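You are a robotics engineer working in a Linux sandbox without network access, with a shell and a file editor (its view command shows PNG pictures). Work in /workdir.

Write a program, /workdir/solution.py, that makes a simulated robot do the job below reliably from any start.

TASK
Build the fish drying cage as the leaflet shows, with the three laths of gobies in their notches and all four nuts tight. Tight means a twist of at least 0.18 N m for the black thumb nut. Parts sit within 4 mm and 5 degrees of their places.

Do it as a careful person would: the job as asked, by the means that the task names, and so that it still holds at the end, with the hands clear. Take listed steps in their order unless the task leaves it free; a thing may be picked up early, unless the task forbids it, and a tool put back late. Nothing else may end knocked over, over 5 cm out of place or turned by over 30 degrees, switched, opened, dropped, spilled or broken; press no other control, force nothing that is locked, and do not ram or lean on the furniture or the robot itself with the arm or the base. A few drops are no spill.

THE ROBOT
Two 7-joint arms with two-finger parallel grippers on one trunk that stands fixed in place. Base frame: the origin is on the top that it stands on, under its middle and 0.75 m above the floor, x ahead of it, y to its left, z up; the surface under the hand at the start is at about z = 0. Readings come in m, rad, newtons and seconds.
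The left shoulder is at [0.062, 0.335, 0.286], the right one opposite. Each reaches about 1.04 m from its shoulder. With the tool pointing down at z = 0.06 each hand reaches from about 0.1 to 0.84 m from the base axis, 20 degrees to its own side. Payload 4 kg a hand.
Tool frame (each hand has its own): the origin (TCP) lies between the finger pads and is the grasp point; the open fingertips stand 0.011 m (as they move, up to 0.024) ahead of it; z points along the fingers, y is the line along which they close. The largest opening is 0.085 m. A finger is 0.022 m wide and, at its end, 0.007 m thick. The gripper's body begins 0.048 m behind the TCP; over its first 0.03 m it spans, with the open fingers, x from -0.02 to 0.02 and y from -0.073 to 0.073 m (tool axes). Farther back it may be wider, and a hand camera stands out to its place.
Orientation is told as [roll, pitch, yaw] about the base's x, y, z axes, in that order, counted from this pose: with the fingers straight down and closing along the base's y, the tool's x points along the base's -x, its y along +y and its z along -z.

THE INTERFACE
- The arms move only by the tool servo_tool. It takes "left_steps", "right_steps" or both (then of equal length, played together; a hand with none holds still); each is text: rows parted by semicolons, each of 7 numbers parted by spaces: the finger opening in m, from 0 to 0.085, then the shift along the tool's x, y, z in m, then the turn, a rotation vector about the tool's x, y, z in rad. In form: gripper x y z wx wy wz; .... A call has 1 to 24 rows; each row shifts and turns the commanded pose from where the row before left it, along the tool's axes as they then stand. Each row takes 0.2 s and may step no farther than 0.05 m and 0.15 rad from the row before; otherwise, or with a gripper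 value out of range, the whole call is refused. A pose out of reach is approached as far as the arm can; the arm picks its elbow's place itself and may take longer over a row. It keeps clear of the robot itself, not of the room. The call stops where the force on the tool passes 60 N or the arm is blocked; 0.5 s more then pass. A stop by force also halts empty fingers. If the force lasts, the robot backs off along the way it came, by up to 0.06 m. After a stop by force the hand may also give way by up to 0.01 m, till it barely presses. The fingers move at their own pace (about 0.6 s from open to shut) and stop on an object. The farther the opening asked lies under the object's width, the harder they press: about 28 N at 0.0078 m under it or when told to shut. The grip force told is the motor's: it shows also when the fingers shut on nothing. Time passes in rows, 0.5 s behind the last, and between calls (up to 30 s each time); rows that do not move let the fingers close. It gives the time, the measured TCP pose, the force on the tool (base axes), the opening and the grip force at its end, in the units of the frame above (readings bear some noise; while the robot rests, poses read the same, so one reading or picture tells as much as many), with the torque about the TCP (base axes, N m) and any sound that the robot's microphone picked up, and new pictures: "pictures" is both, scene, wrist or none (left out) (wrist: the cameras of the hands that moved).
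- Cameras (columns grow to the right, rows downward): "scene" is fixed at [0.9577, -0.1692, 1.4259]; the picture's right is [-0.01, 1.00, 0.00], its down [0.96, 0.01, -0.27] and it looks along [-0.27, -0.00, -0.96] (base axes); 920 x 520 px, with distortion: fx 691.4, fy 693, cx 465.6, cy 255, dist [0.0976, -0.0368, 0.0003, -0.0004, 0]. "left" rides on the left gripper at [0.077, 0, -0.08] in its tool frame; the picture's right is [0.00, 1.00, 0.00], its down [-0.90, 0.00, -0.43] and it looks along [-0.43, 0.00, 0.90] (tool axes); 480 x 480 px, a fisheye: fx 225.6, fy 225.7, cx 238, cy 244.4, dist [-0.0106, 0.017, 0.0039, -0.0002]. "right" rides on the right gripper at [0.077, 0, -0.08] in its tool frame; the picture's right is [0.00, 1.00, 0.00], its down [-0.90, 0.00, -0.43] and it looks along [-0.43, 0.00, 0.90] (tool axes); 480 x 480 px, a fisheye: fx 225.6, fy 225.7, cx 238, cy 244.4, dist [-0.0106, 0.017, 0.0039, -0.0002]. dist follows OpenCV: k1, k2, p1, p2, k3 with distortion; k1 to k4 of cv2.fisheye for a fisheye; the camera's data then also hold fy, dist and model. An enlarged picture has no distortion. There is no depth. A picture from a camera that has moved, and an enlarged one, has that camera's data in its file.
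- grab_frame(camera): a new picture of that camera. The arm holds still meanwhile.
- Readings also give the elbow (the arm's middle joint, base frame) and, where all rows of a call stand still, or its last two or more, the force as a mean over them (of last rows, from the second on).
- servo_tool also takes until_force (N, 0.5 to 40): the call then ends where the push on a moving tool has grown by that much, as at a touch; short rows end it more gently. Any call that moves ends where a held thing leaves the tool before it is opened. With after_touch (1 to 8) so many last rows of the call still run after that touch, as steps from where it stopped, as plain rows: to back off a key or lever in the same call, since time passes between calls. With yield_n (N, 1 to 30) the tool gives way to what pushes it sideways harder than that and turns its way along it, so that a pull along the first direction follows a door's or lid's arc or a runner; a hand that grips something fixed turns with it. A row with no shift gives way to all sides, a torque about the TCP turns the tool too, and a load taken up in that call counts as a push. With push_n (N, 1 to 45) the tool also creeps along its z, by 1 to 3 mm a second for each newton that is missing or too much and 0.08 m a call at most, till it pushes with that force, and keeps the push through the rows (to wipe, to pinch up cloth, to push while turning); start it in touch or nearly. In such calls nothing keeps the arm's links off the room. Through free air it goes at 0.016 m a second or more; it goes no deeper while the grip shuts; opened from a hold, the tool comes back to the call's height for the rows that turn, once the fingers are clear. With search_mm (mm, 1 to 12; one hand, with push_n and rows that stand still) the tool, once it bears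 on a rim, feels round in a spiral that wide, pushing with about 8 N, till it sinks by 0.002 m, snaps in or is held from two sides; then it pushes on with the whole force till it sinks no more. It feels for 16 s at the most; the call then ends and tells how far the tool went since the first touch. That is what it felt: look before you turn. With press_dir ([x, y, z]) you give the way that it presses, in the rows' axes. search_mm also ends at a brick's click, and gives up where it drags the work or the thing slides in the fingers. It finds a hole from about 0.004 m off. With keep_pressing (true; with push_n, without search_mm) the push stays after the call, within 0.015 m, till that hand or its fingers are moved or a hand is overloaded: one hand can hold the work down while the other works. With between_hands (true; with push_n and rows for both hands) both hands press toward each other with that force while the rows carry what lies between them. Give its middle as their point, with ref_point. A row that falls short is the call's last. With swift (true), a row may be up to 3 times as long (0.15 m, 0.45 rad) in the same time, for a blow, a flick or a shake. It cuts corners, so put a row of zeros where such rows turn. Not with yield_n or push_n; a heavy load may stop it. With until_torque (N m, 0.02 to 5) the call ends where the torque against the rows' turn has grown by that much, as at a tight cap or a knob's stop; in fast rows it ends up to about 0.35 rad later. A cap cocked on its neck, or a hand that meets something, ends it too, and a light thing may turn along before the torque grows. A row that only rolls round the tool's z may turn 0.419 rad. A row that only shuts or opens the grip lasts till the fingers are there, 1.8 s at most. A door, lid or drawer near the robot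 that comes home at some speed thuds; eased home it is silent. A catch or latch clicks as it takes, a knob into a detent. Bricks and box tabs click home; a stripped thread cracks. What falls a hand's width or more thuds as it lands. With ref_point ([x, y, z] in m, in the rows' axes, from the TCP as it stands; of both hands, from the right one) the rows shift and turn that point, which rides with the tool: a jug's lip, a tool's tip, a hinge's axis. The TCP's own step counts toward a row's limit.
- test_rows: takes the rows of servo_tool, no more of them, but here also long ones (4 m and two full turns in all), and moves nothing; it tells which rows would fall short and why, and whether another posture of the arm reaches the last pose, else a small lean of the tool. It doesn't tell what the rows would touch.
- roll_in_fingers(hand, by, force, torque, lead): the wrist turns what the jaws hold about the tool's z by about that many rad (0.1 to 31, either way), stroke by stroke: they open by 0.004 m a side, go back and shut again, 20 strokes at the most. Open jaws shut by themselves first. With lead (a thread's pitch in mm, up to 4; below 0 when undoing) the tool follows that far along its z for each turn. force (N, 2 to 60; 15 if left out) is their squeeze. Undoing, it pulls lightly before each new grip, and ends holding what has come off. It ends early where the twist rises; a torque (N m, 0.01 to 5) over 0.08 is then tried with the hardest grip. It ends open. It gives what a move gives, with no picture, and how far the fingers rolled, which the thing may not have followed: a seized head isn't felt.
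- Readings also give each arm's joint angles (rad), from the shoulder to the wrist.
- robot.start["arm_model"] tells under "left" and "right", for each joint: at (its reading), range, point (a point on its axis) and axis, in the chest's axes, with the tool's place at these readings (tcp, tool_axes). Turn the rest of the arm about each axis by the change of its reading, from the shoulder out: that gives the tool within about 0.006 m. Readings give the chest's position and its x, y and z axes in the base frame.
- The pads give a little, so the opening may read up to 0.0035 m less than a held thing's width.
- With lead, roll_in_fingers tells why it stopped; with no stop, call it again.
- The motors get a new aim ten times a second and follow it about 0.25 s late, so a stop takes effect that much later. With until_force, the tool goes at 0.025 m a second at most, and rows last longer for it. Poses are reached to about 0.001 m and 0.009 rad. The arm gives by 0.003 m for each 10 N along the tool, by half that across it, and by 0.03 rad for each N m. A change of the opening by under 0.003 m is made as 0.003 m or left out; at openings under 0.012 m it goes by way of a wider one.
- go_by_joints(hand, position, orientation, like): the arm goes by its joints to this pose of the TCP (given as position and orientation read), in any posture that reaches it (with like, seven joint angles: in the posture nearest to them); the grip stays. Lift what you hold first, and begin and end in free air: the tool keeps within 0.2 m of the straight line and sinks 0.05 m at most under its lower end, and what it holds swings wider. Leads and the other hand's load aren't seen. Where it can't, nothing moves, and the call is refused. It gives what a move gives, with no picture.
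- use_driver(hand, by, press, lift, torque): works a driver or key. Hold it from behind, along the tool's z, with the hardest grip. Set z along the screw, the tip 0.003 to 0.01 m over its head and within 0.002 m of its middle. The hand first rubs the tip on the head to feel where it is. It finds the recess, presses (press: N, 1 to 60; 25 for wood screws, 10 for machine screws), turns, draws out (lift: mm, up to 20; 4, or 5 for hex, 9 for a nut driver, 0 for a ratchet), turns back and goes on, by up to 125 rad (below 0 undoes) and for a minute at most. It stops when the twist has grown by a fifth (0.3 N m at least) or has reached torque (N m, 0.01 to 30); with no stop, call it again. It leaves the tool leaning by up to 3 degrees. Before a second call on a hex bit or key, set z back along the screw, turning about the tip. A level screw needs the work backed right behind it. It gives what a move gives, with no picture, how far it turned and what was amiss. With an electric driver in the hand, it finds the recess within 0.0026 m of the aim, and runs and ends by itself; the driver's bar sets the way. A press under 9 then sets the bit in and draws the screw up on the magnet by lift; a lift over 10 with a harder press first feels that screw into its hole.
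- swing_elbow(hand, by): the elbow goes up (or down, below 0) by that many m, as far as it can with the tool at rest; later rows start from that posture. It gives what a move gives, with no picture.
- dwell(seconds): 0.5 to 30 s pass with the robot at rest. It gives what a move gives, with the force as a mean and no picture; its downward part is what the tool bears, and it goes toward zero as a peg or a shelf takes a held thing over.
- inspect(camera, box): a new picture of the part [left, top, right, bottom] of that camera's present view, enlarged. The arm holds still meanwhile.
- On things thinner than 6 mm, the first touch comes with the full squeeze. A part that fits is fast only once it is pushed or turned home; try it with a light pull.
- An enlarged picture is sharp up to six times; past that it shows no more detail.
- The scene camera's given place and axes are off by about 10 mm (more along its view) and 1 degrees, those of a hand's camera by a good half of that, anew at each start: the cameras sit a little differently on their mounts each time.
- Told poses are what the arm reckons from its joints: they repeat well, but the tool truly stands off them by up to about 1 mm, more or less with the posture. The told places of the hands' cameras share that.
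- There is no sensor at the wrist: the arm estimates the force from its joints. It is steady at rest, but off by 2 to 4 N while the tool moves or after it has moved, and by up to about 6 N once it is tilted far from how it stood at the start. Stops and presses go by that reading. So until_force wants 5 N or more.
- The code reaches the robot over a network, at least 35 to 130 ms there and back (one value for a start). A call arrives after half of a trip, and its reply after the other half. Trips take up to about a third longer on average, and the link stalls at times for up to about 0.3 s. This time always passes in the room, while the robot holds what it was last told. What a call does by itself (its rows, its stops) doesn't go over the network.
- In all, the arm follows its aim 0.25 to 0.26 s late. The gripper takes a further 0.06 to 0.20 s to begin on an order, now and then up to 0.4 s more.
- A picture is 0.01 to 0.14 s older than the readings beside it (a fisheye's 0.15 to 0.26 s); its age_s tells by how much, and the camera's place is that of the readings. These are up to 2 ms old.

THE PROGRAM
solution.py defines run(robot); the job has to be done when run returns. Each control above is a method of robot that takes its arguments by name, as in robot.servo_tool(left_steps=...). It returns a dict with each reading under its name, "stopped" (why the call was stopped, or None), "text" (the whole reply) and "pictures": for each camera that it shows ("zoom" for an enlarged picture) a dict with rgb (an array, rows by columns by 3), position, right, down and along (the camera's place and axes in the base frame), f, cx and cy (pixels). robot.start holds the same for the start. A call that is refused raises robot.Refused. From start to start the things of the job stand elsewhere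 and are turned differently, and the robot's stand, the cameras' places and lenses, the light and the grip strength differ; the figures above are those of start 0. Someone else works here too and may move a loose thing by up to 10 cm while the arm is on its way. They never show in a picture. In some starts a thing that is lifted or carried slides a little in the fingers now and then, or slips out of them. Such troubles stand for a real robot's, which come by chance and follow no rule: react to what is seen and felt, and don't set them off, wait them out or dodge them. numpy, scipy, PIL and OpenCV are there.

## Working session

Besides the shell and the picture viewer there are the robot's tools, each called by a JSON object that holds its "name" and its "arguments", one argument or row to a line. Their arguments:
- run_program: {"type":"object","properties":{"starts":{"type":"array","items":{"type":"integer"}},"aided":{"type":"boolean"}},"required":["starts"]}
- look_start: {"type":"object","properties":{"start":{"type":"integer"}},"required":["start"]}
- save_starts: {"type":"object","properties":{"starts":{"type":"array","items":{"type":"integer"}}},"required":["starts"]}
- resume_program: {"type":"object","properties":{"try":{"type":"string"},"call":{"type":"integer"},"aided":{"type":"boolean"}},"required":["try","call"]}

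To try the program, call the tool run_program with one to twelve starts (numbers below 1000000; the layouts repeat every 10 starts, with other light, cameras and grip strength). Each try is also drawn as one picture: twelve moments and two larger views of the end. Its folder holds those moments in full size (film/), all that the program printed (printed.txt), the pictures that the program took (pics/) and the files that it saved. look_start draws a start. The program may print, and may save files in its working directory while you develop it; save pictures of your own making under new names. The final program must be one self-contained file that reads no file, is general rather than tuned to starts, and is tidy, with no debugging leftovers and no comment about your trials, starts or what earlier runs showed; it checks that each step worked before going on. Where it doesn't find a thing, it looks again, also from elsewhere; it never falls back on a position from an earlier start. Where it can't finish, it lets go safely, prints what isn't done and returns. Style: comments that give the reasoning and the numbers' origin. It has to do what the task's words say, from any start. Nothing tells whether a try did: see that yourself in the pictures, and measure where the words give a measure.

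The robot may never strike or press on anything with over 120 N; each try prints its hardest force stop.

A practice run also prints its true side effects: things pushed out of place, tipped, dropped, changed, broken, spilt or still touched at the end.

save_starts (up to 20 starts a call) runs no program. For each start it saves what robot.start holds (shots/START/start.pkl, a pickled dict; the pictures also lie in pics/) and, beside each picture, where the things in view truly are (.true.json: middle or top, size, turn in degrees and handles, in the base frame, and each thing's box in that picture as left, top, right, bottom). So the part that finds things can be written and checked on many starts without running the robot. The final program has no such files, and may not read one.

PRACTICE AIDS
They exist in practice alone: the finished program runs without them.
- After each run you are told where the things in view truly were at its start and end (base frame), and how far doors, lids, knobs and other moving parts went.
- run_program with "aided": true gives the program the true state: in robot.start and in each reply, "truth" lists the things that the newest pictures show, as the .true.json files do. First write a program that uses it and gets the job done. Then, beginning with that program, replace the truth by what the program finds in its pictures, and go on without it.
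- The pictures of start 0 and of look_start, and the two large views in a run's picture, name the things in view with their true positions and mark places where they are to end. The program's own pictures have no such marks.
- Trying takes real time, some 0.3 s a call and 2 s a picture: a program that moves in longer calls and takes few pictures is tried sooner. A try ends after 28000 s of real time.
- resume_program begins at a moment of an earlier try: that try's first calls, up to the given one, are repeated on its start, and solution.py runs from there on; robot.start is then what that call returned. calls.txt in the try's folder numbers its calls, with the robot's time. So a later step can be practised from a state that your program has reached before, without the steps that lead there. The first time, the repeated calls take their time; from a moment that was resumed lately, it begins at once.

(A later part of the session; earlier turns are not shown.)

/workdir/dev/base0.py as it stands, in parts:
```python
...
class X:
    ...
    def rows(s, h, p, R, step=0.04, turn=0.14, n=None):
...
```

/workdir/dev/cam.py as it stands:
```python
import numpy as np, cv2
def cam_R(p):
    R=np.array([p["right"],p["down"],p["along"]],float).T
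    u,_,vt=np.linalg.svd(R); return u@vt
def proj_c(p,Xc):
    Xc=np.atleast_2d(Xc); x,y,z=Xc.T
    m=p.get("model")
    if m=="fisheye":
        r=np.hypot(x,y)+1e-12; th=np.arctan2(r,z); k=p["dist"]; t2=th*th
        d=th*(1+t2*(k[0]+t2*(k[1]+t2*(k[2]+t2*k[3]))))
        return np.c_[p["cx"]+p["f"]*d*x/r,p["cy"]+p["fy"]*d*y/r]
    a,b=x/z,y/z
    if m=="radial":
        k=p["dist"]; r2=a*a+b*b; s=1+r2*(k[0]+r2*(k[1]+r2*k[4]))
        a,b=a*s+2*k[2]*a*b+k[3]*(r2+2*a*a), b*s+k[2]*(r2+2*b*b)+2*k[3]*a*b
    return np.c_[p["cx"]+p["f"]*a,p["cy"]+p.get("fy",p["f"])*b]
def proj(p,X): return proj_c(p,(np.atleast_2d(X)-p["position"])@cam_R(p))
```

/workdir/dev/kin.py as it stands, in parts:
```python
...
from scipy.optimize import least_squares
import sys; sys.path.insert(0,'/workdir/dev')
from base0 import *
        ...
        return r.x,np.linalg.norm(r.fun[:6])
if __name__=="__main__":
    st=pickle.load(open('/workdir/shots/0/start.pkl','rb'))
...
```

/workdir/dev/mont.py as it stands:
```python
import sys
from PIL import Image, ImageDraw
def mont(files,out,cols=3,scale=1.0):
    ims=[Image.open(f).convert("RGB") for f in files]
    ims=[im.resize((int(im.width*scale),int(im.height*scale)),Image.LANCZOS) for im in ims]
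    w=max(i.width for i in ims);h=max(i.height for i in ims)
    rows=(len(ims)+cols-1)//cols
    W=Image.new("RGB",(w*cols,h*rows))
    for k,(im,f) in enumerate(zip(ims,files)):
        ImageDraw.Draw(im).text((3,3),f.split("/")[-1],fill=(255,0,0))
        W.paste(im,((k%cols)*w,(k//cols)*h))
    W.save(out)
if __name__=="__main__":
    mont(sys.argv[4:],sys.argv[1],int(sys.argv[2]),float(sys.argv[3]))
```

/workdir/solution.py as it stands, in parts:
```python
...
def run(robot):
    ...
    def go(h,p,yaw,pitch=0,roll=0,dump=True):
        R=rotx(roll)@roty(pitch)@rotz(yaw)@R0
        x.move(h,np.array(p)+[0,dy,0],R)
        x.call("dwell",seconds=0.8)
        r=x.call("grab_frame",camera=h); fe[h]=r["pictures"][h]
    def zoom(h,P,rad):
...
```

View /tmp/a.png

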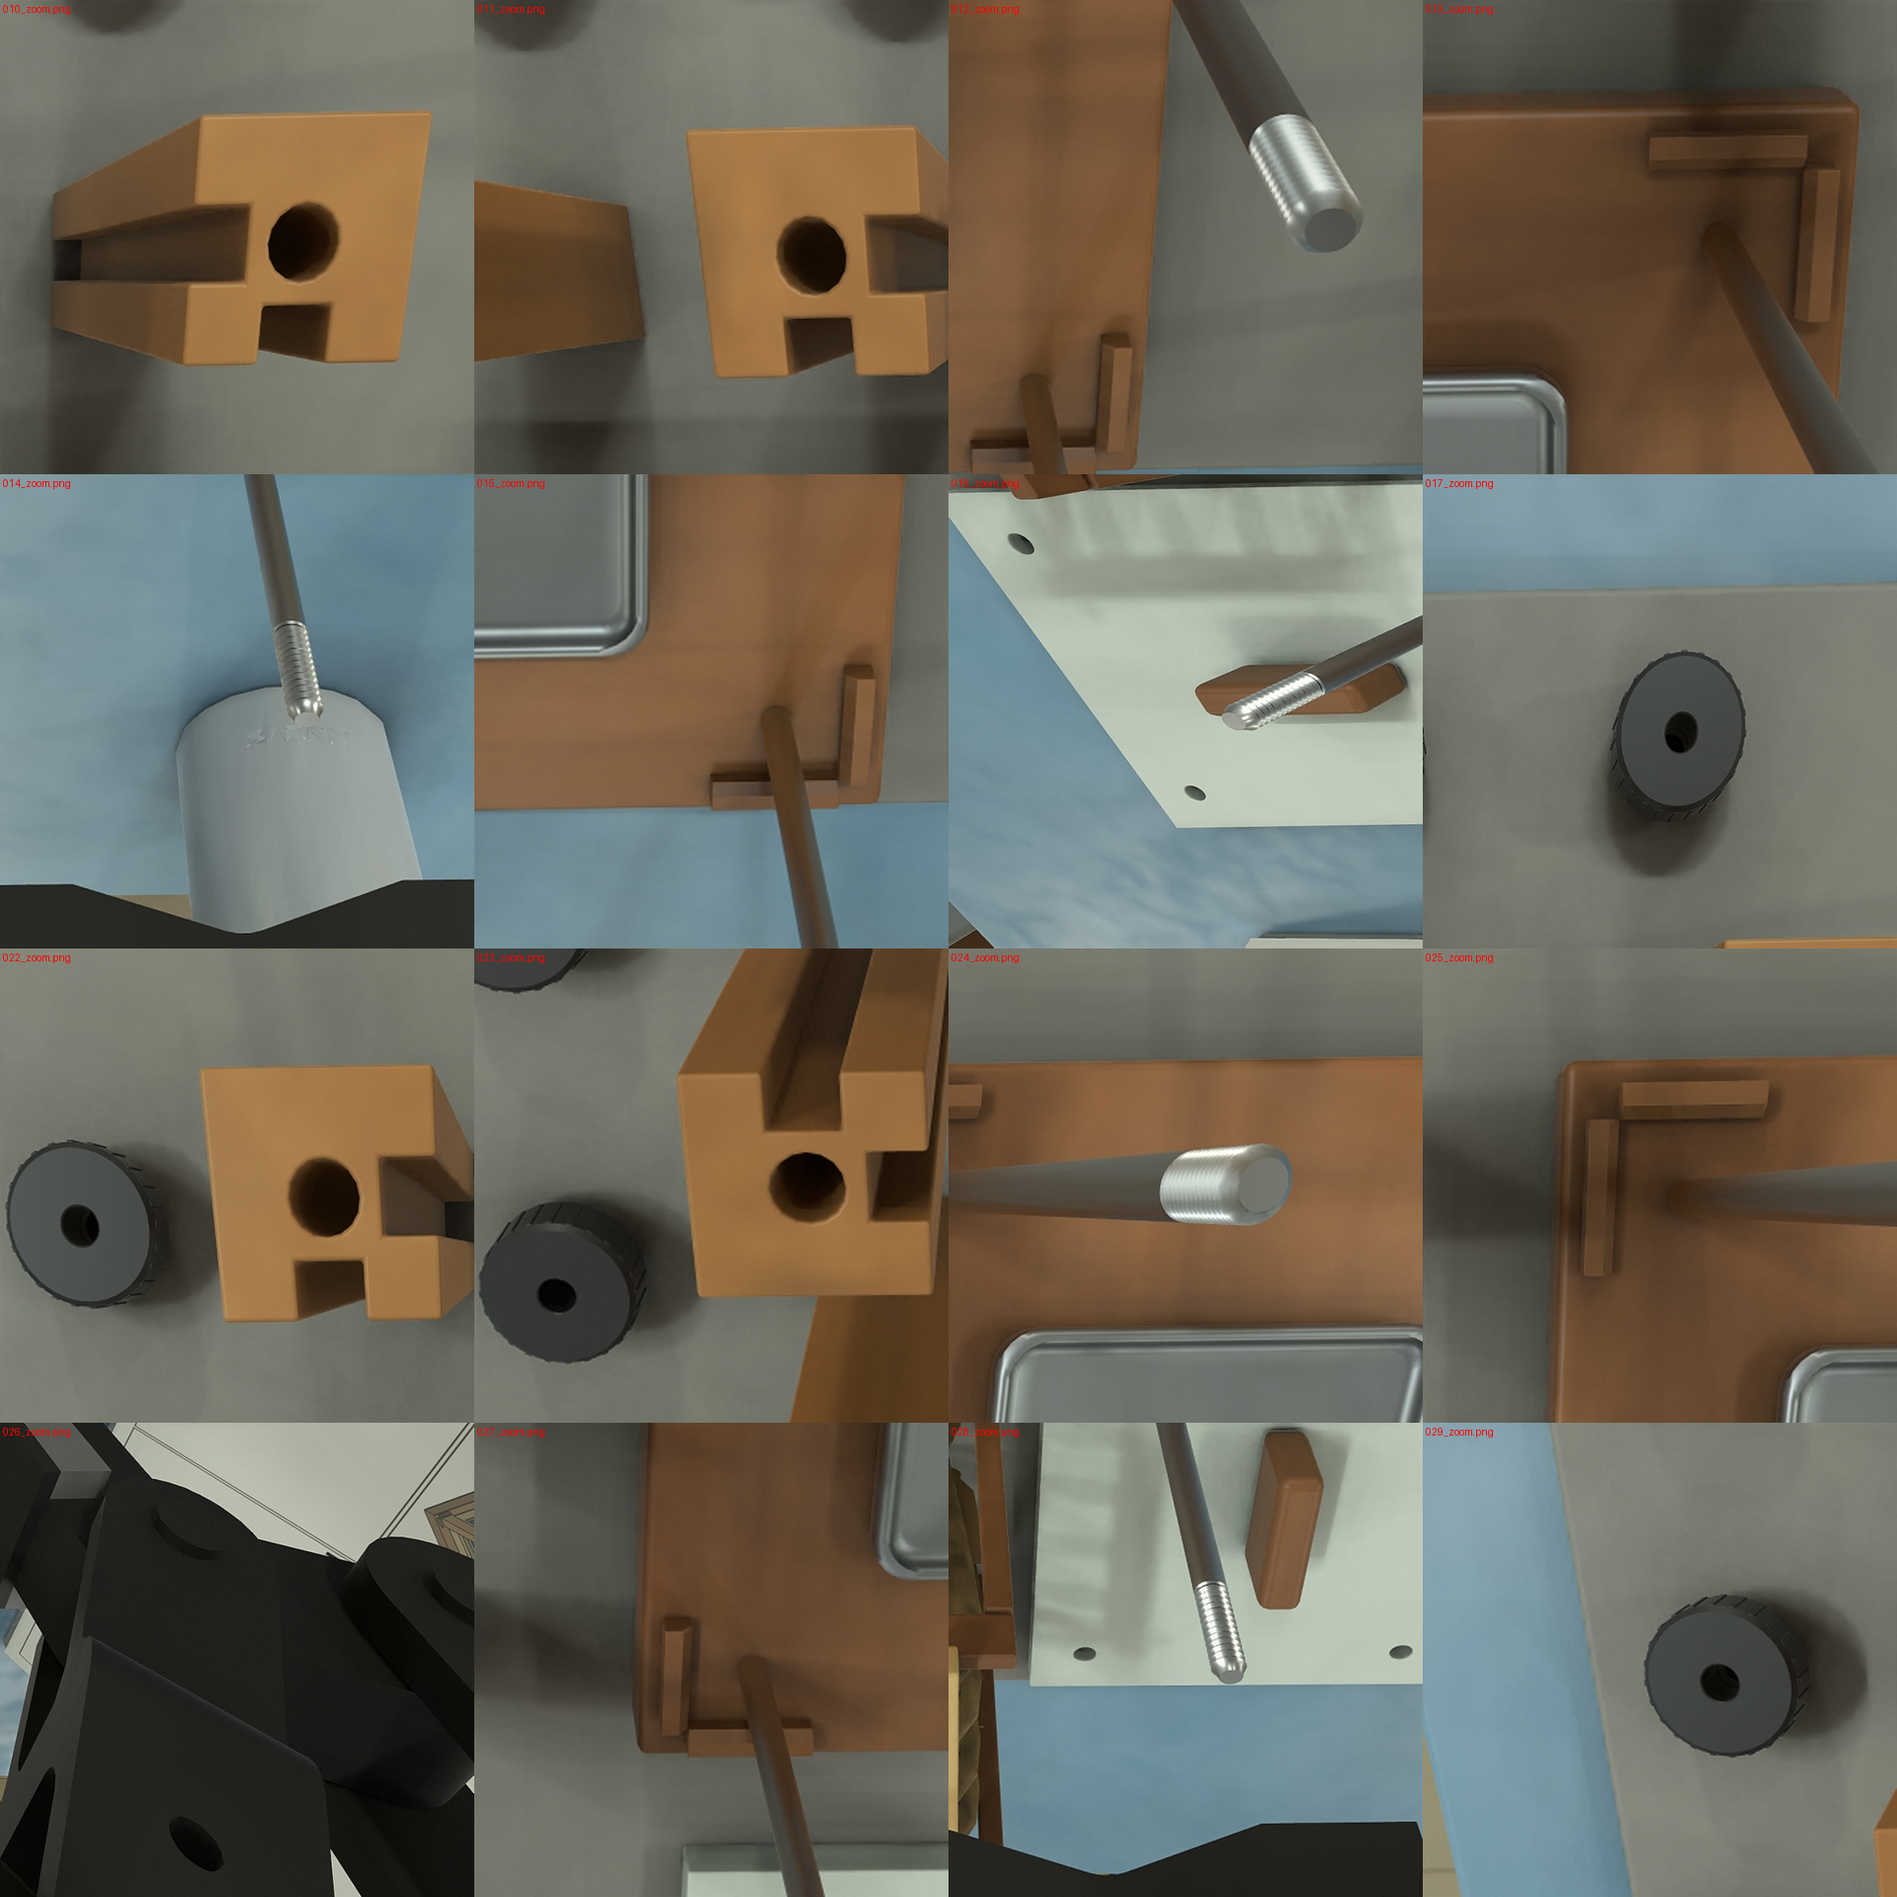

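View /tmp/c.png

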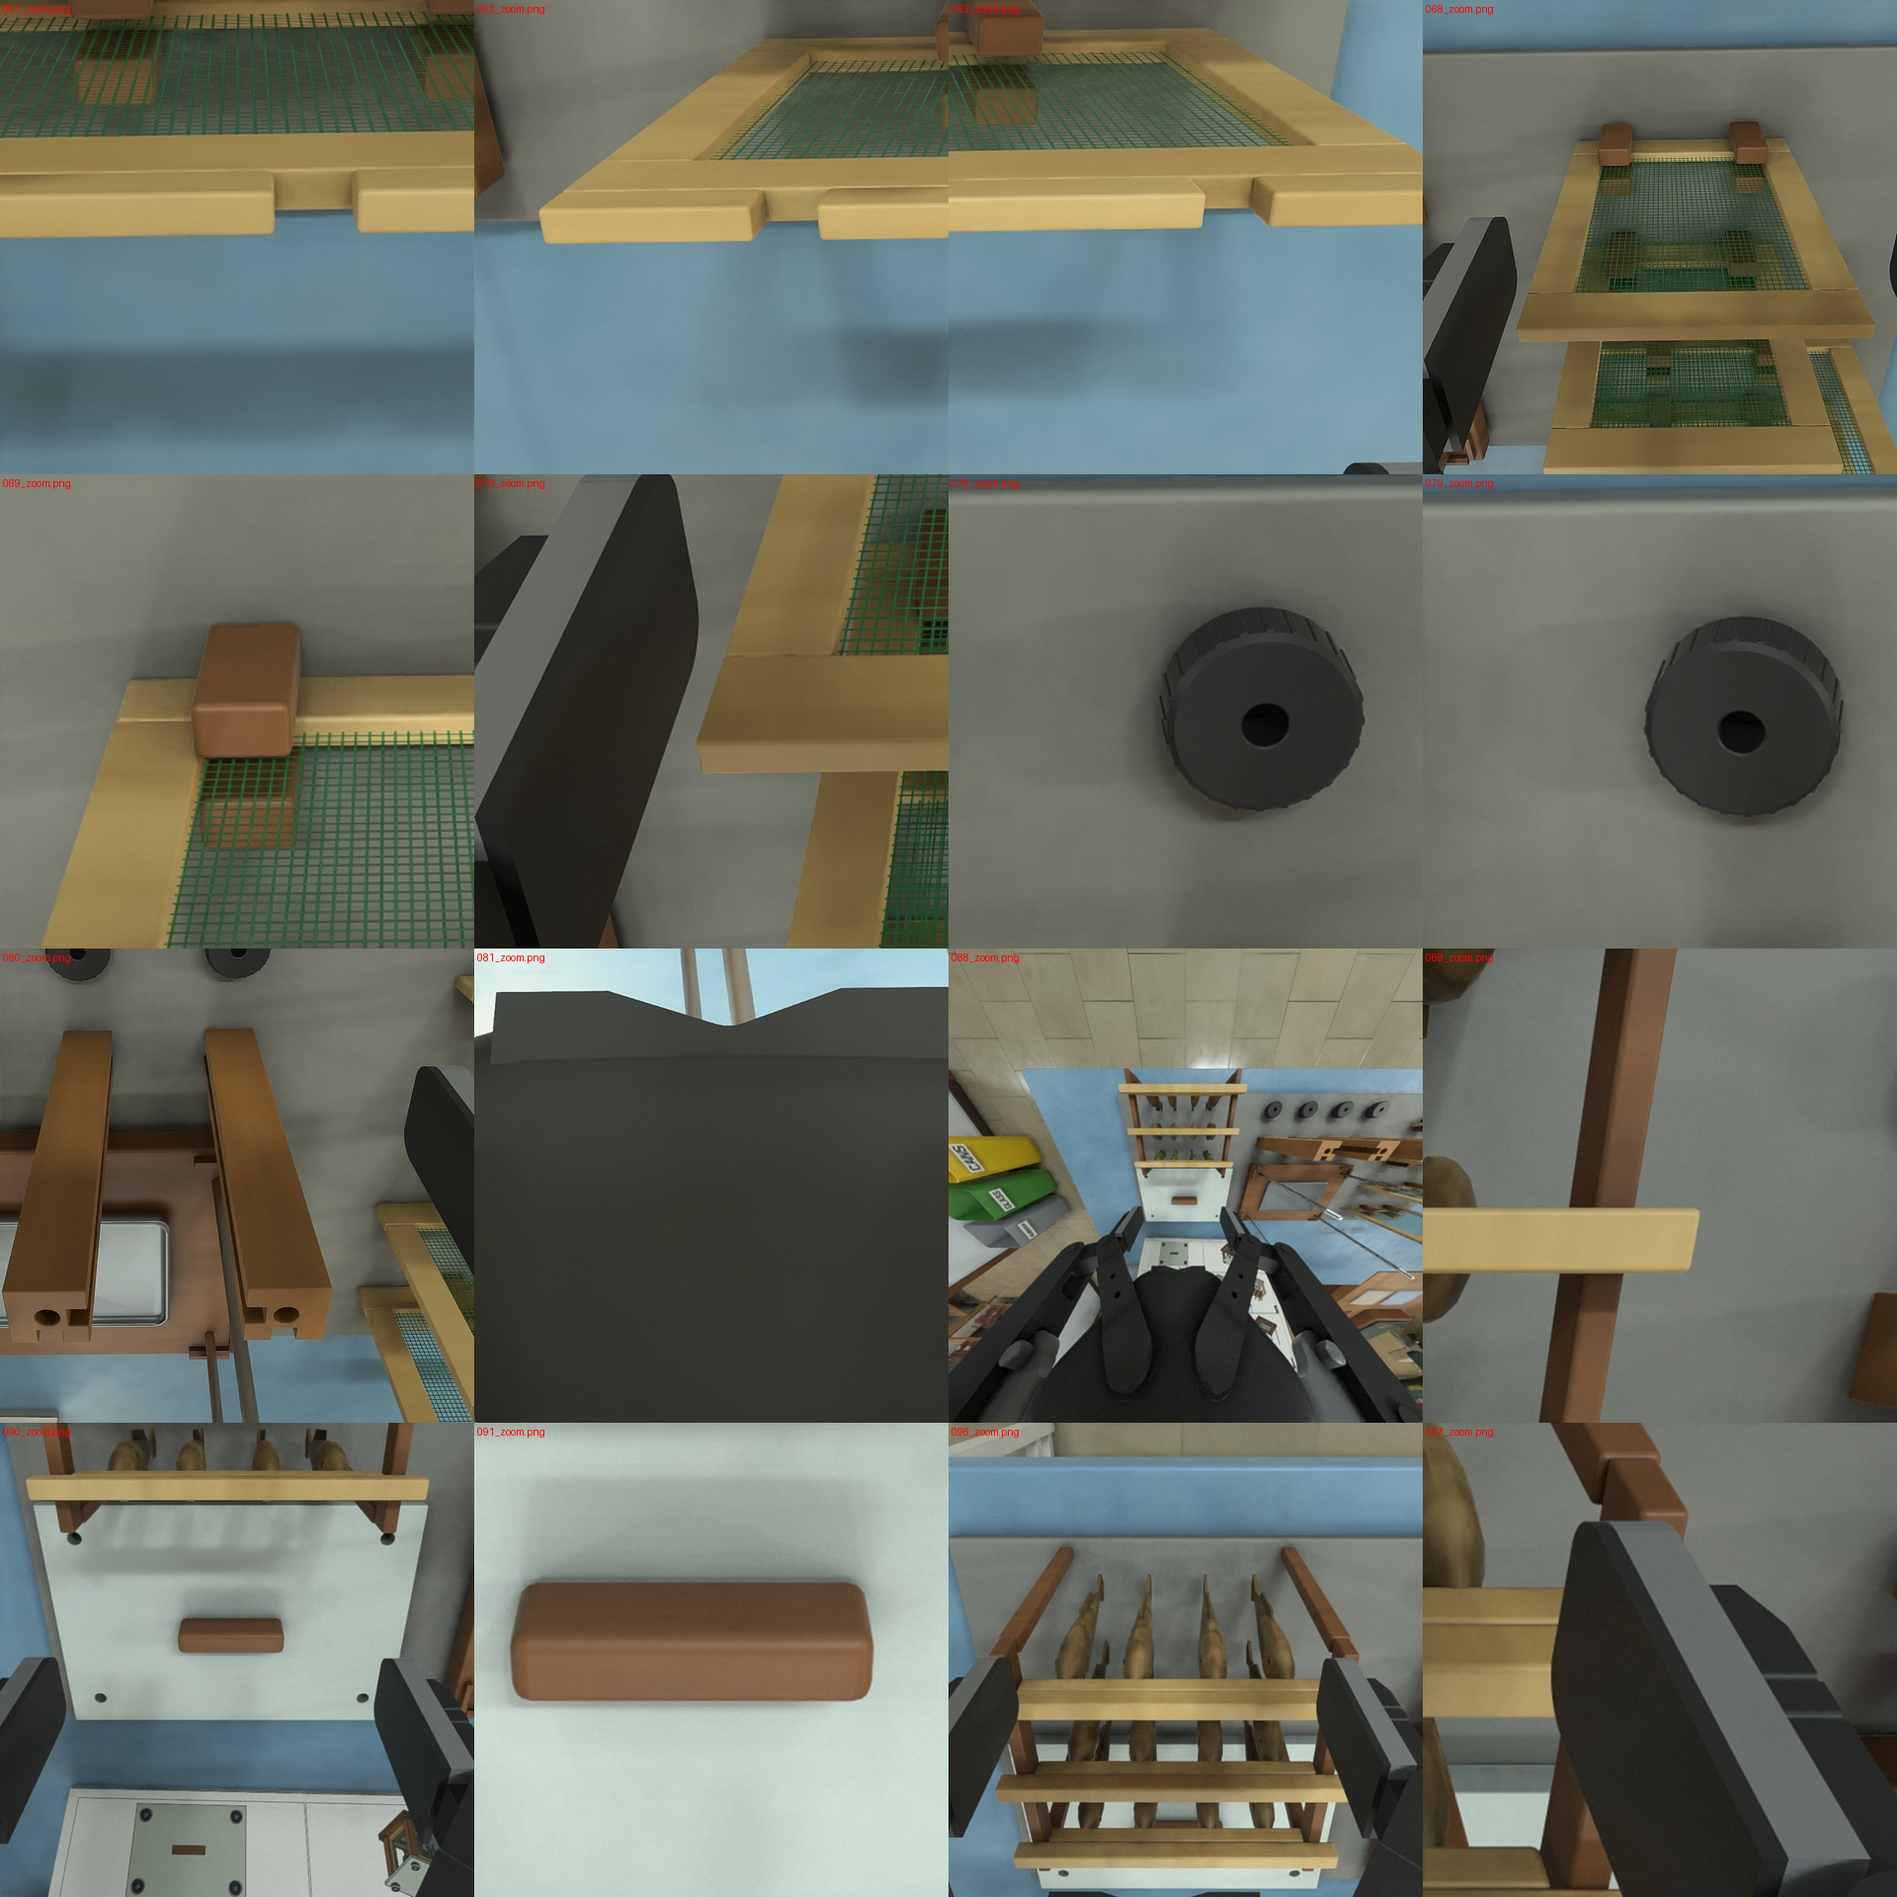

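```bash
cd /workdir; python3 dev/mont.py /tmp/a.png 6 0.66 $(for i in 0 1 2 3 4 5 6 8 9 27 107 11 12 13 14; do echo shots/$i/pics/000_left.png shots/$i/pics/000_right.png; done)
```

```text
(no output)
```

View /tmp/a.png

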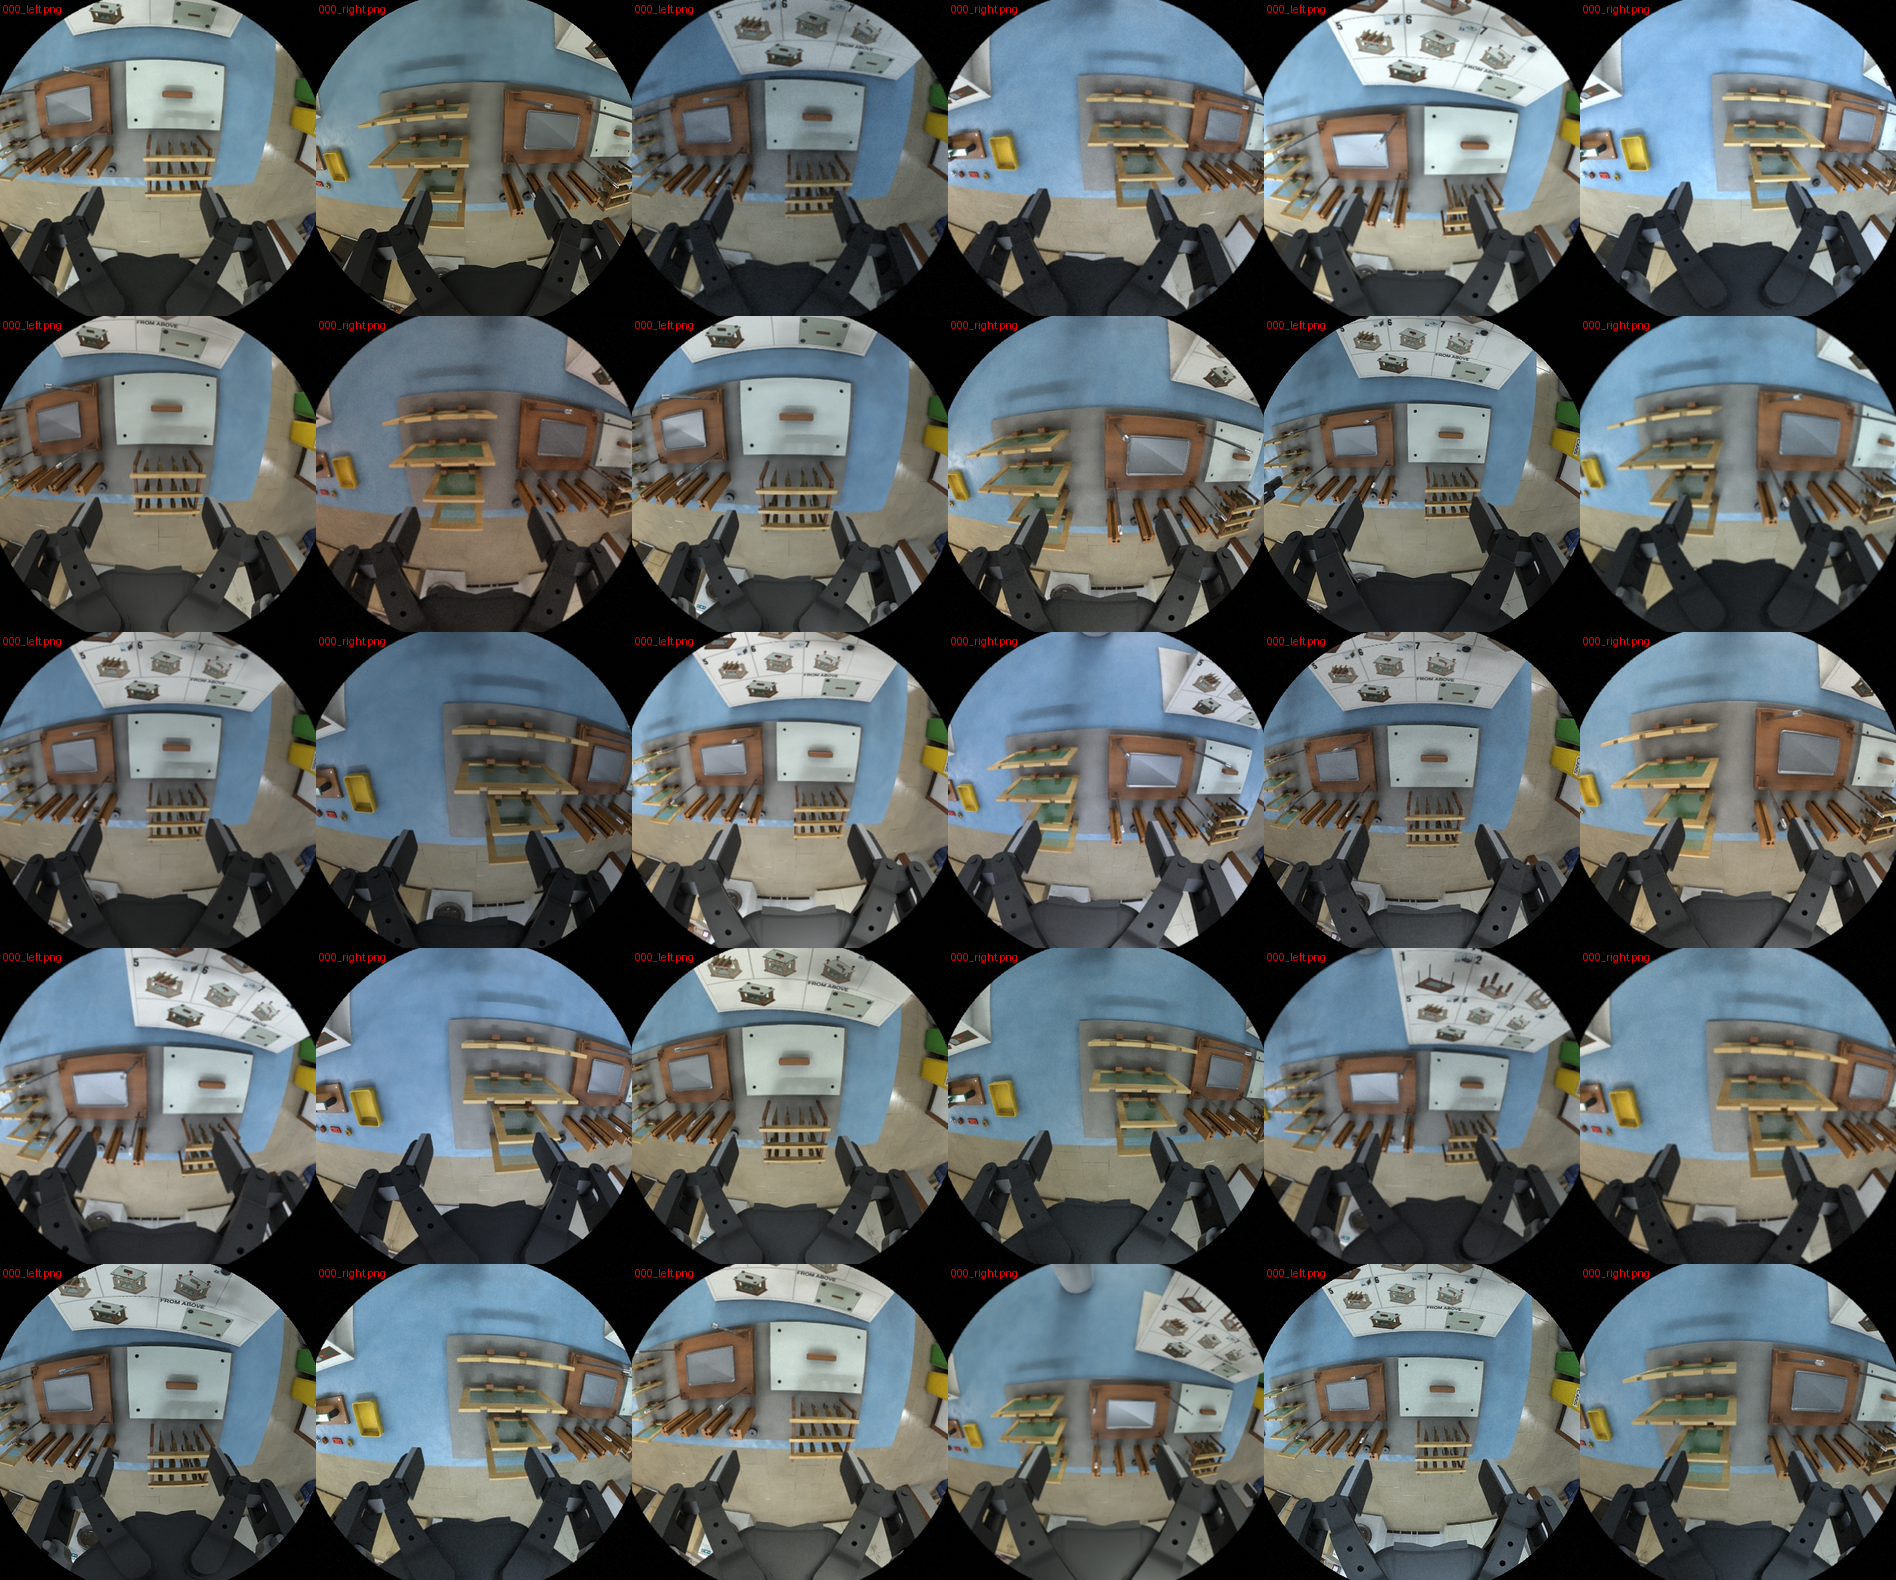

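```bash
cd /workdir; cat > dev/g0.py <<'EOF'
"""dev: geometry + edge fitting, used to measure dimensions"""
import numpy as np, cv2, pickle
from scipy.spatial.transform import Rotation as Rot
MM=1e-3
def frame(p=(0,0,0),R=None,yaw=None):
    T=np.eye(4); T[:3,3]=p
    if R is not None: T[:3,:3]=R
    if yaw is not None: T[:3,:3]=Rot.from_rotvec([0,0,yaw]).as_matrix()
    return T
def twist(v): return frame(v[:3],Rot.from_rotvec(v[3:]).as_matrix())
def inv(T): return frame(-T[:3,:3].T@T[:3,3],T[:3,:3].T)
def app(T,X): return np.asarray(X)@T[:3,:3].T+T[:3,3]
def unit(v): return v/(np.linalg.norm(v,axis=-1,keepdims=True)+1e-12)
class Shape:
    def __init__(s): s.boxes=[]; s.rows=[]; s.n=0; s.counts=[]
    def add(s,P,T,n1,n2,r,tag):
        P=np.atleast_2d(P); b=lambda v:np.broadcast_to(np.array(v,float),P.shape)
        s.rows.append(np.c_[P,b(T),b(n1),b(n2),np.full(len(P),r),np.full(len(P),s.n)]); s.n+=1; s.counts.append(tag)
    def line(s,a,b,n1,n2,r=0.4,tag="",n=None):
        a,b=np.array(a,float),np.array(b,float); L=np.linalg.norm(b-a)
        n=n or 24
        m=min(1.2,L*0.3)/L
        t=np.linspace(m,1-m,n)[:,None]
        s.add(a+(b-a)*t,(b-a)/L,n1,n2,r,tag)
    def ring(s,c,rad,up=1,out=1,r=0.0,tag=""):
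        a=np.arange(32)*np.pi/16; e=np.c_[np.cos(a),np.sin(a),0*a]
        s.add(np.array(c)+rad*e,np.c_[-e[:,1],e[:,0],0*a],[0,0,up],out*e,r,tag)
    def prism(s,poly,z0,z1,r=0.4,axes=(0,1,2),tag="",top=True,bottom=True,sides=True,hole=False):
        def v(a,b,c):
            o=np.zeros(3); o[list(axes)]=a,b,c; return o
        poly=np.array(poly,float); d=unit(np.roll(poly,-1,0)-poly); nr=np.c_[d[:,1],-d[:,0]]*(-1 if hole else 1)
        for i,(a,b) in enumerate(zip(poly,np.roll(poly,-1,0))):
            n=v(*nr[i],0)
            if top: s.line(v(*a,z1),v(*b,z1),v(0,0,1),n,r,tag+f"T{i}")
            if bottom: s.line(v(*a,z0),v(*b,z0),v(0,0,-1),n,r,tag+f"B{i}")
            convex=(d[i-1,0]*d[i,1]-d[i-1,1]*d[i,0])*(-1 if hole else 1)>0
            if sides and convex: s.line(v(*a,z0),v(*a,z1),v(*nr[i-1],0),n,r,tag+f"S{i}")
    def box(s,lo,hi): s.boxes.append([np.minimum(lo,hi),np.maximum(lo,hi)])
    def block(s,lo,hi,r=0.4,**k):
        lo,hi=np.minimum(lo,hi),np.maximum(lo,hi)
        s.box(lo,hi); s.prism([(lo[0],lo[1]),(hi[0],lo[1]),(hi[0],hi[1]),(lo[0],hi[1])],lo[2],hi[2],r,**k)
    def rod(s,x,y,z0,z1,rad,tag=""):
        for sg in (1,-1):
            z=np.linspace(z0,z1,30); s.add(np.c_[x+0*z,y+0*z,z],[0,0,sg],[0,0,0],[0,0,0],rad,tag)
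    def done(s):
        a=np.vstack(s.rows); s.P=a[:,:3]*MM; s.T=a[:,3:6]; s.n1=a[:,6:9]; s.n2=a[:,9:12]; s.r=a[:,12]*MM; s.id=a[:,13].astype(int)
        s.boxes=np.array(s.boxes,float).reshape(-1,2,3)*MM; return s
def contour(sh,eye):
    """edge points as seen from eye (part frame) and whether they face it"""
    core=sh.P-sh.r[:,None]*(sh.n1+sh.n2); v=unit(eye-core)
    f1,f2=(sh.n1*v).sum(1),(sh.n2*v).sum(1)
    m=unit(np.cross(sh.T,v)); mid=unit(sh.n1+sh.n2); rod=~sh.n1.any(1)
    m=m*np.where((m*mid).sum(1)<0,-1,1)[:,None]
    crease=(f1>0)&(f2>0)
    X=core+sh.r[:,None]*np.where(crease[:,None],mid,m)
    return X,rod|(np.maximum(f1,f2)>0.05),crease,f1,f2
def hidden(X,eye,boxes,shrink=0.3*MM):
    d=eye-X; d=np.where(np.abs(d)<1e-9,1e-9,d)[:,None]
    a=(boxes[None,:,0]+shrink-X[:,None])/d; b=(boxes[None,:,1]-shrink-X[:,None])/d
    t0=np.minimum(a,b).max(2); t1=np.maximum(a,b).min(2)
    return ((t0<t1)&(t1>0.8*MM/np.linalg.norm(d,axis=2))&(t0<1)).any(1)
def profiles(img,uv,nrm,L,step=0.5,half=2):
    s=np.arange(-L-2,L+2.01,step); tan=np.c_[-nrm[:,1],nrm[:,0]]
    acc=0
    for k in range(-half,half+1):
        q=(uv+k*tan)[:,None]+s[None,:,None]*nrm[:,None]
        acc=acc+cv2.remap(img,q[...,0].astype(np.float32),q[...,1].astype(np.float32),cv2.INTER_LINEAR,borderMode=cv2.BORDER_REPLICATE)
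    acc/=2*half+1
    from scipy.ndimage import gaussian_filter1d
    g=np.linalg.norm(gaussian_filter1d(acc,0.8/step,axis=1,order=1),axis=2)/step
    return s,g
def peaks(s,g,sigma,floor=1.5):
    pk=(g[:,1:-1]>=g[:,:-2])&(g[:,1:-1]>g[:,2:])&(g[:,1:-1]>floor)
    w=np.where(pk,np.sqrt(g[:,1:-1])*np.exp(-0.5*(s[1:-1]/sigma[:,None])**2),0)
    w[:,:3]=0; w[:,-3:]=0
    j=w.argmax(1)+1; i=np.arange(len(g))
    a,b,c=g[i,j-1],g[i,j],g[i,j+1]
    off=s[j]+(s[1]-s[0])*0.5*(a-c)/np.minimum(a-2*b+c,-1e-9)
    return off,np.where(w.max(1)>0,b,0)
EOF
cat > dev/measure.py <<'EOF'
import sys; sys.path.insert(0,'/workdir/dev')
from g0 import *
from cam import *
from scipy.optimize import least_squares
import json,os
D=dict(gw=7.6,gd=6.0,hole=7.5,pw=24.,
 bx=0.47e3,by=-175.,bl=244.,bw=174.,bh=12.,rx=65.,ry=100.,rh=170.,rd=6.,
 tl=140.,tw=85.,th=3.,
 fi=13.,fw=4.,fl=22.,fh=5.,
 rt=8.,rhole=8.5,hl=70.,hw=16.,rfx=65.,rfy=100.,
 nd=28.,nhole=6.,
 ll=148.,lw=8.,lh=8.,kl=112.,kh=8.,lz=123.,
 pl=186.,ps=116.,ph=133.,pt=6.,fr=14.,frt=14.,frtl=20.,frb=12.,nw=10.,ndp=8.,nsp=45.,
 rk=66.,rkw=8.,rkz=115.)
if os.path.exists('/workdir/dev/dims.json'): D.update(json.load(open('/workdir/dev/dims.json')))
def shapes(D):
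    S={}
    s=Shape(); a=D["pw"]/2; g=D["gw"]/2; d=a-D["gd"]
    s.prism([(-a,-a),(a,-a),(a,-g),(d,-g),(d,g),(a,g),(a,a),(g,a),(g,d),(-g,d),(-g,a),(-a,a)],0,135)
    s.ring((0,0,135),D["hole"]/2,out=-1)
    s.box((-a,-a,0),(d,d,135)); s.box((d,-a,0),(a,-g,135)); s.box((-a,d,0),(-g,a,135)); s.box((g,g,0),(a,a,135)); S["post"]=s.done()
    s=Shape(); s.ring((0,0,16),D["nhole"]/2,out=-1); s.ring((0,0,16),D["nd"]/2,r=1); s.box((-10,-10,0),(10,10,16)); S["nut"]=s.done()
    s=Shape(); s.block((-122,-87,0),(122,87,D["rt"]),r=0.1); s.block((-D["hl"]/2,-D["hw"]/2,D["rt"]),(D["hl"]/2,D["hw"]/2,33),r=2.5,bottom=False)
    for i in (1,-1):
        for j in (1,-1): s.ring((i*D["rfy"],j*D["rfx"],D["rt"]),D["rhole"]/2,out=-1)
    S["roof"]=s.done()
    s=Shape(); h=D["bh"]; s.block((-D["bl"]/2,-D["bw"]/2,0),(D["bl"]/2,D["bw"]/2,h),r=1.5)
    s.block((-D["tl"]/2,-D["tw"]/2,h),(D["tl"]/2,D["tw"]/2,h+D["th"]),r=1,bottom=False,sides=False)
    for i in (1,-1):
        for j in (1,-1):
            x,y=i*D["ry"],j*D["rx"]
            s.rod(x,y,h+30,D["rh"]-4,D["rd"]/2); s.box((x-2,y-2,h),(x+2,y+2,D["rh"]))
            s.ring((x,y,D["rh"]),D["rd"]/2-1.2)
    S["base"]=s.done()
    s=Shape(); s.block((-D["ll"]/2,-D["lw"]/2,-D["lh"]),(D["ll"]/2,D["lw"]/2,0)); s.block((-D["kl"]/2,-D["lw"]/2,-D["lh"]-D["kh"]),(D["kl"]/2,D["lw"]/2,-D["lh"]),top=False); s.box((-50,-10,-100),(50,10,-20)); S["lath"]=s.done()
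    for nm,L in (("long",D["pl"]),("short",D["ps"])):
        s=Shape(); a=L/2; H=D["ph"]; t=D["pt"]/2; top=D["frtl"] if nm=="long" else D["frt"]
        poly=[(-a,0),(a,0),(a,H)]
        xs=[a]
        if nm=="long":
            for c in (D["nsp"],0,-D["nsp"]):
                w=D["nw"]/2; poly+=[(c+w,H),(c+w,H-D["ndp"]),(c-w,H-D["ndp"]),(c-w,H)]; xs+=[c+w,c-w]
        poly+=[(-a,H)]; xs+=[-a]
        s.prism(poly,-t,t,axes=(0,2,1)); f=a-D["fr"]
        s.prism([(-f,D["frb"]),(f,D["frb"]),(f,H-top),(-f,H-top)],-t,t,axes=(0,2,1),hole=True)
        for x0,x1 in zip(xs[::2],xs[1::2]): s.box((x0,-t,H-top),(x1,t,H))
        s.box((-a,-t,H-top),(a,t,H-D["ndp"])); s.box((-a,-t,0),(a,t,D["frb"])); s.box((f,-t,0),(a,t,H)); s.box((-a,-t,0),(-f,t,H)); s.box((-f,-.4,0),(f,.4,H-top))
        S[nm]=s.done()
    return S
def parts(D):
    P=[]; h=np.pi/2
    for y,yaw in ((-.28,1),(-.21,2),(-.14,1),(-.07,2)): P.append(("post",frame((.608,y,.008),yaw=yaw*h))); P.append(("nut",frame((.67,y,.008))))
    P.append(("roof",frame((.46,.11,.008),yaw=h))); P.append(("base",frame((D["bx"]*MM,D["by"]*MM,.008),yaw=h)))
    for x in (.585,.63,.675): P.append(("lath",frame((x,.11,D["lz"]*MM),yaw=h)))
    for i,(k,x,y) in enumerate((("long",.42,-.465),("long",.495,-.465),("short",.57,-.445),("short",.645,-.445))):
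        P.append((k,frame((x+D.get(f"px{i}",0)*MM,y,.008),yaw=h)@twist([0,0,0,D.get(f"pa{i}",50 if i<2 else 20)*MM,0,0])))
    return P
def load(run):
    log=pickle.load(open(f'/workdir/runs/{run}/log.pkl','rb')); V=[]; st=-1
    for nm,k,r in log:
        if nm=="grab_frame": st+=1
        if nm in("grab_frame","inspect"):
            p=list(r["pictures"].values())[0]; p=dict(p); p["hand"]=k["camera"]; p["st"]=st; p["T"]=frame(p["position"],cam_R(p)); p["img"]=p["rgb"].astype(np.float32); V.append(p)
    return V
V=load("006_start0")
NS=V[-1]["st"]+1
def camT(v,D):
    h=v["hand"][0]
    m=np.array([D.get(f"m{h}{i}",0) for i in range(6)])*MM; j=np.array([D.get(f"j{v['st']}_{i}",0) for i in range(6)])*MM
    return v["T"]@twist(m)@twist(j)
def select(v,D,S,P,kinds):
    C=camT(v,D); eye=C[:3,3]; out=[]
    for pi,(k,T) in enumerate(P):
        if k not in kinds: continue
        sh=S[k]; X,ok,cr,f1,f2=contour(sh,app(inv(T),eye)); W=app(T,X); Xc=app(inv(C),W)
        ok&=Xc[:,2]>0.02
        uv=proj_c(v,Xc); ok&=(uv>6).all(1)&(uv<474).all(1)
        if v.get("model"): ok&=np.linalg.norm(uv-240,axis=1)<235
        i=np.flatnonzero(ok)
        for k2,T2 in P:
            if len(i): i=i[~hidden(app(inv(T2),W[i]),app(inv(T2),eye),S[k2].boxes)]
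        if len(i):
            # gripper (camera frame, coarse)
            c,s=0.9027,0.4303; M=frame((.077,0,-.08),np.array([[0,1,0],[-c,0,-s],[-s,0,c]]).T)
            Tt=v["T"]@inv(M)
            G=np.array([[(-14,39,-60),(14,60,14)],[(-14,-60,-60),(14,-39,14)],[(-25,-80,-100),(25,80,-44)],[(-22,20,-60),(22,80,-20)],[(-22,-80,-60),(22,-20,-20)]])*MM
            i=i[~hidden(app(inv(Tt),W[i]),app(inv(Tt),eye),G)]
        if not len(i): continue
        t=proj_c(v,app(inv(C),W[i]+1e-4*sh.T[i]@T[:3,:3].T))-uv[i]; t=unit(t)
        scale=v["f"]/np.linalg.norm(Xc[i],axis=1)*MM
        out.append(dict(pi=pi,i=i,uv=uv[i],n=np.c_[t[:,1],-t[:,0]],scale=scale,cr=cr[i]))
    return out
def draw(v,D,S,P,kinds,up=2):
    im=cv2.resize(v["rgb"],None,fx=up,fy=up,interpolation=cv2.INTER_CUBIC)
    for o in select(v,D,S,P,kinds):
        for u,c in zip(o["uv"],o["cr"]): cv2.circle(im,tuple(np.round(((u+.5)*up-.5)*16).astype(int)),18,(0,255,0) if not c else (255,0,255),-1,cv2.LINE_AA,4)
    return im
def fit(D,names,kinds,sig_mm,views=None,pri={}):
    S=shapes(D); P=parts(D); obs=[]
    for v in (views or V):
        for o in select(v,D,S,P,kinds):
            sg=np.maximum(sig_mm*o["scale"],0.8); s,g=profiles(v["img"],o["uv"],o["n"],int(min(60,2.5*sg.max()))+1)
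            off,b=peaks(s,g,sg); m=b>3
            if m.sum(): obs.append((v,o["pi"],o["i"][m],o["n"][m],(o["uv"]+off[:,None]*o["n"])[m],np.sqrt(np.minimum(b[m],12)/12)*np.where(o["cr"][m],.5,1)/np.hypot(0.5,0.25*sig_mm*o["scale"][m]),o["scale"][m]))
    def res(x):
        E=dict(D); E.update(zip(names,x)); S=shapes(E); P=parts(E); r=[]; cache={}
        for v,pi,i,n,q,w,sc in obs:
            if v["st"] not in cache: cache[v["st"]]=camT(v,E)
            C=camT(v,E) if 0 else v["T"]@cache.setdefault(("o",v["st"]),inv(v["T"])@camT(v,E))
            k,T=P[pi]; key=(v["st"],pi)
            if key not in cache: cache[key]=contour(S[k],app(inv(T),C[:3,3]))[0]
            uv=proj_c(v,app(inv(C)@T,cache[key][i])); r.append(((uv-q)*n).sum(1)*w)
        return np.concatenate(r)
    x=np.array([D.get(n,0.) for n in names],float); x0=x.copy()
    pw=np.array([1/ (0.4 if n[0]=="j" and n[-1] in "012" else 1.5 if n[0]=="j" else 10) for n in names])*5
    pm=np.array([0 if n[0] in "jm" else x[i] for i,n in enumerate(names)])
    r=res(x); J=np.array([(res(x+1e-2*e)-r)/1e-2 for e in np.eye(len(x))]).T
    dx=np.zeros(len(x))
    for it in range(15):
        rr=r+J@dx; w=1/(1+rr**2) if it else np.ones(len(r))/(1+(rr/4)**2)
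        H=J.T@(w[:,None]*J)+np.diag(pw**2); dx=np.linalg.solve(H,-J.T@(w*r)-pw**2*(x-pm))
    D.update(zip(names,(x+dx).tolist()))
    rr=r+J@dx; ws=np.concatenate([o[5] for o in obs]); sc=np.concatenate([o[6] for o in obs])
    print("n",len(r),"med px",np.median(np.abs(rr/ws)).round(3),"med mm",np.median(np.abs(rr/ws/sc)).round(3))
    return dict(zip(names,np.sqrt(np.diag(np.linalg.inv(H)))))
def save(): json.dump(D,open('/workdir/dev/dims.json','w'))
def sheet(idx,kinds,out,cols=2,up=2):
    S=shapes(D); P=parts(D); ims=[draw(V[i],D,S,P,kinds,up) for i in idx]
    for im,i in zip(ims,idx): cv2.putText(im,str(i),(5,25),0,.8,(255,0,0),2)
    while len(ims)%cols: ims.append(ims[0]*0)
    cv2.imwrite(out,np.vstack([np.hstack(ims[i:i+cols]) for i in range(0,len(ims),cols)])[...,::-1])
ALL=("post","nut","roof","base","lath","long","short")
if __name__=="__main__":
    mounts=[f"m{h}{i}" for h in "lr" for i in range(6)]
    fe=[v for v in V if v.get("model")]
    for sg in (6,5,4,3,2,1.5,1):
        fit(D,mounts,("post","nut","roof"),sg,fe); print(np.round([D[m] for m in mounts],1))
    for sg in (1,.7,.5):
        fit(D,mounts,("post","nut","roof"),sg); print(np.round([D[m] for m in mounts],1))
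    save()
    print([i for i,v in enumerate(V) if v.get("model")])
    sheet([0,9,50,66],ALL,"/tmp/a.png")
EOF
time python3 dev/measure.py
```

```text
n 18728 med px 1.718 med mm 2.17
[ 4.6  0.5 -3.7 -2.9 -0.6 -4.3  0.6  2.   1.1  7.5 -9.   4.2]
n 18984 med px 1.004 med mm 1.282
[  3.7   0.3  -6.   -5.3   4.8  -2.7   1.4   2.6   1.2   9.3 -15.    9. ]
n 19001 med px 0.792 med mm 1.007
[  3.6   0.1  -6.2  -5.5   5.2  -2.4   1.9   2.8   0.9   9.8 -18.8  12.5]
n 18727 med px 0.717 med mm 0.918
[  3.5   0.   -6.2  -5.7   5.2  -2.3   2.2   2.7   0.9   8.9 -21.   14.1]
n 18365 med px 0.656 med mm 0.848
[  3.5   0.   -6.2  -5.8   5.2  -2.2   2.6   2.5   1.    7.9 -22.3  14.7]
n 18054 med px 0.625 med mm 0.813
[  3.5   0.   -6.2  -5.8   5.2  -2.2   2.8   2.4   1.1   7.2 -22.9  14.7]
n 17460 med px 0.59 med mm 0.755
[  3.5   0.   -6.2  -5.8   5.2  -2.2   2.9   2.1   1.3   6.2 -23.   14.6]
n 25348 med px 0.709 med mm 0.787
[  3.3   0.1  -6.3  -4.6   5.1  -1.9   2.8   1.9   1.2   6.1 -22.5  14.4]
n 24840 med px 0.674 med mm 0.764
[  3.2   0.1  -6.3  -4.2   5.2  -2.    2.7   1.8   1.2   6.  -22.3  14.1]
n 24576 med px 0.654 med mm 0.756
[  3.1   0.2  -6.2  -3.9   5.5  -2.1   2.7   1.8   1.2   5.9 -22.2  14. ]
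[0, 9, 18, 19, 28, 35, 41, 45, 46, 51, 56, 60, 63, 69, 70, 76]
real	0m25.201s
user	0m23.320s
sys	0m0.864s
```

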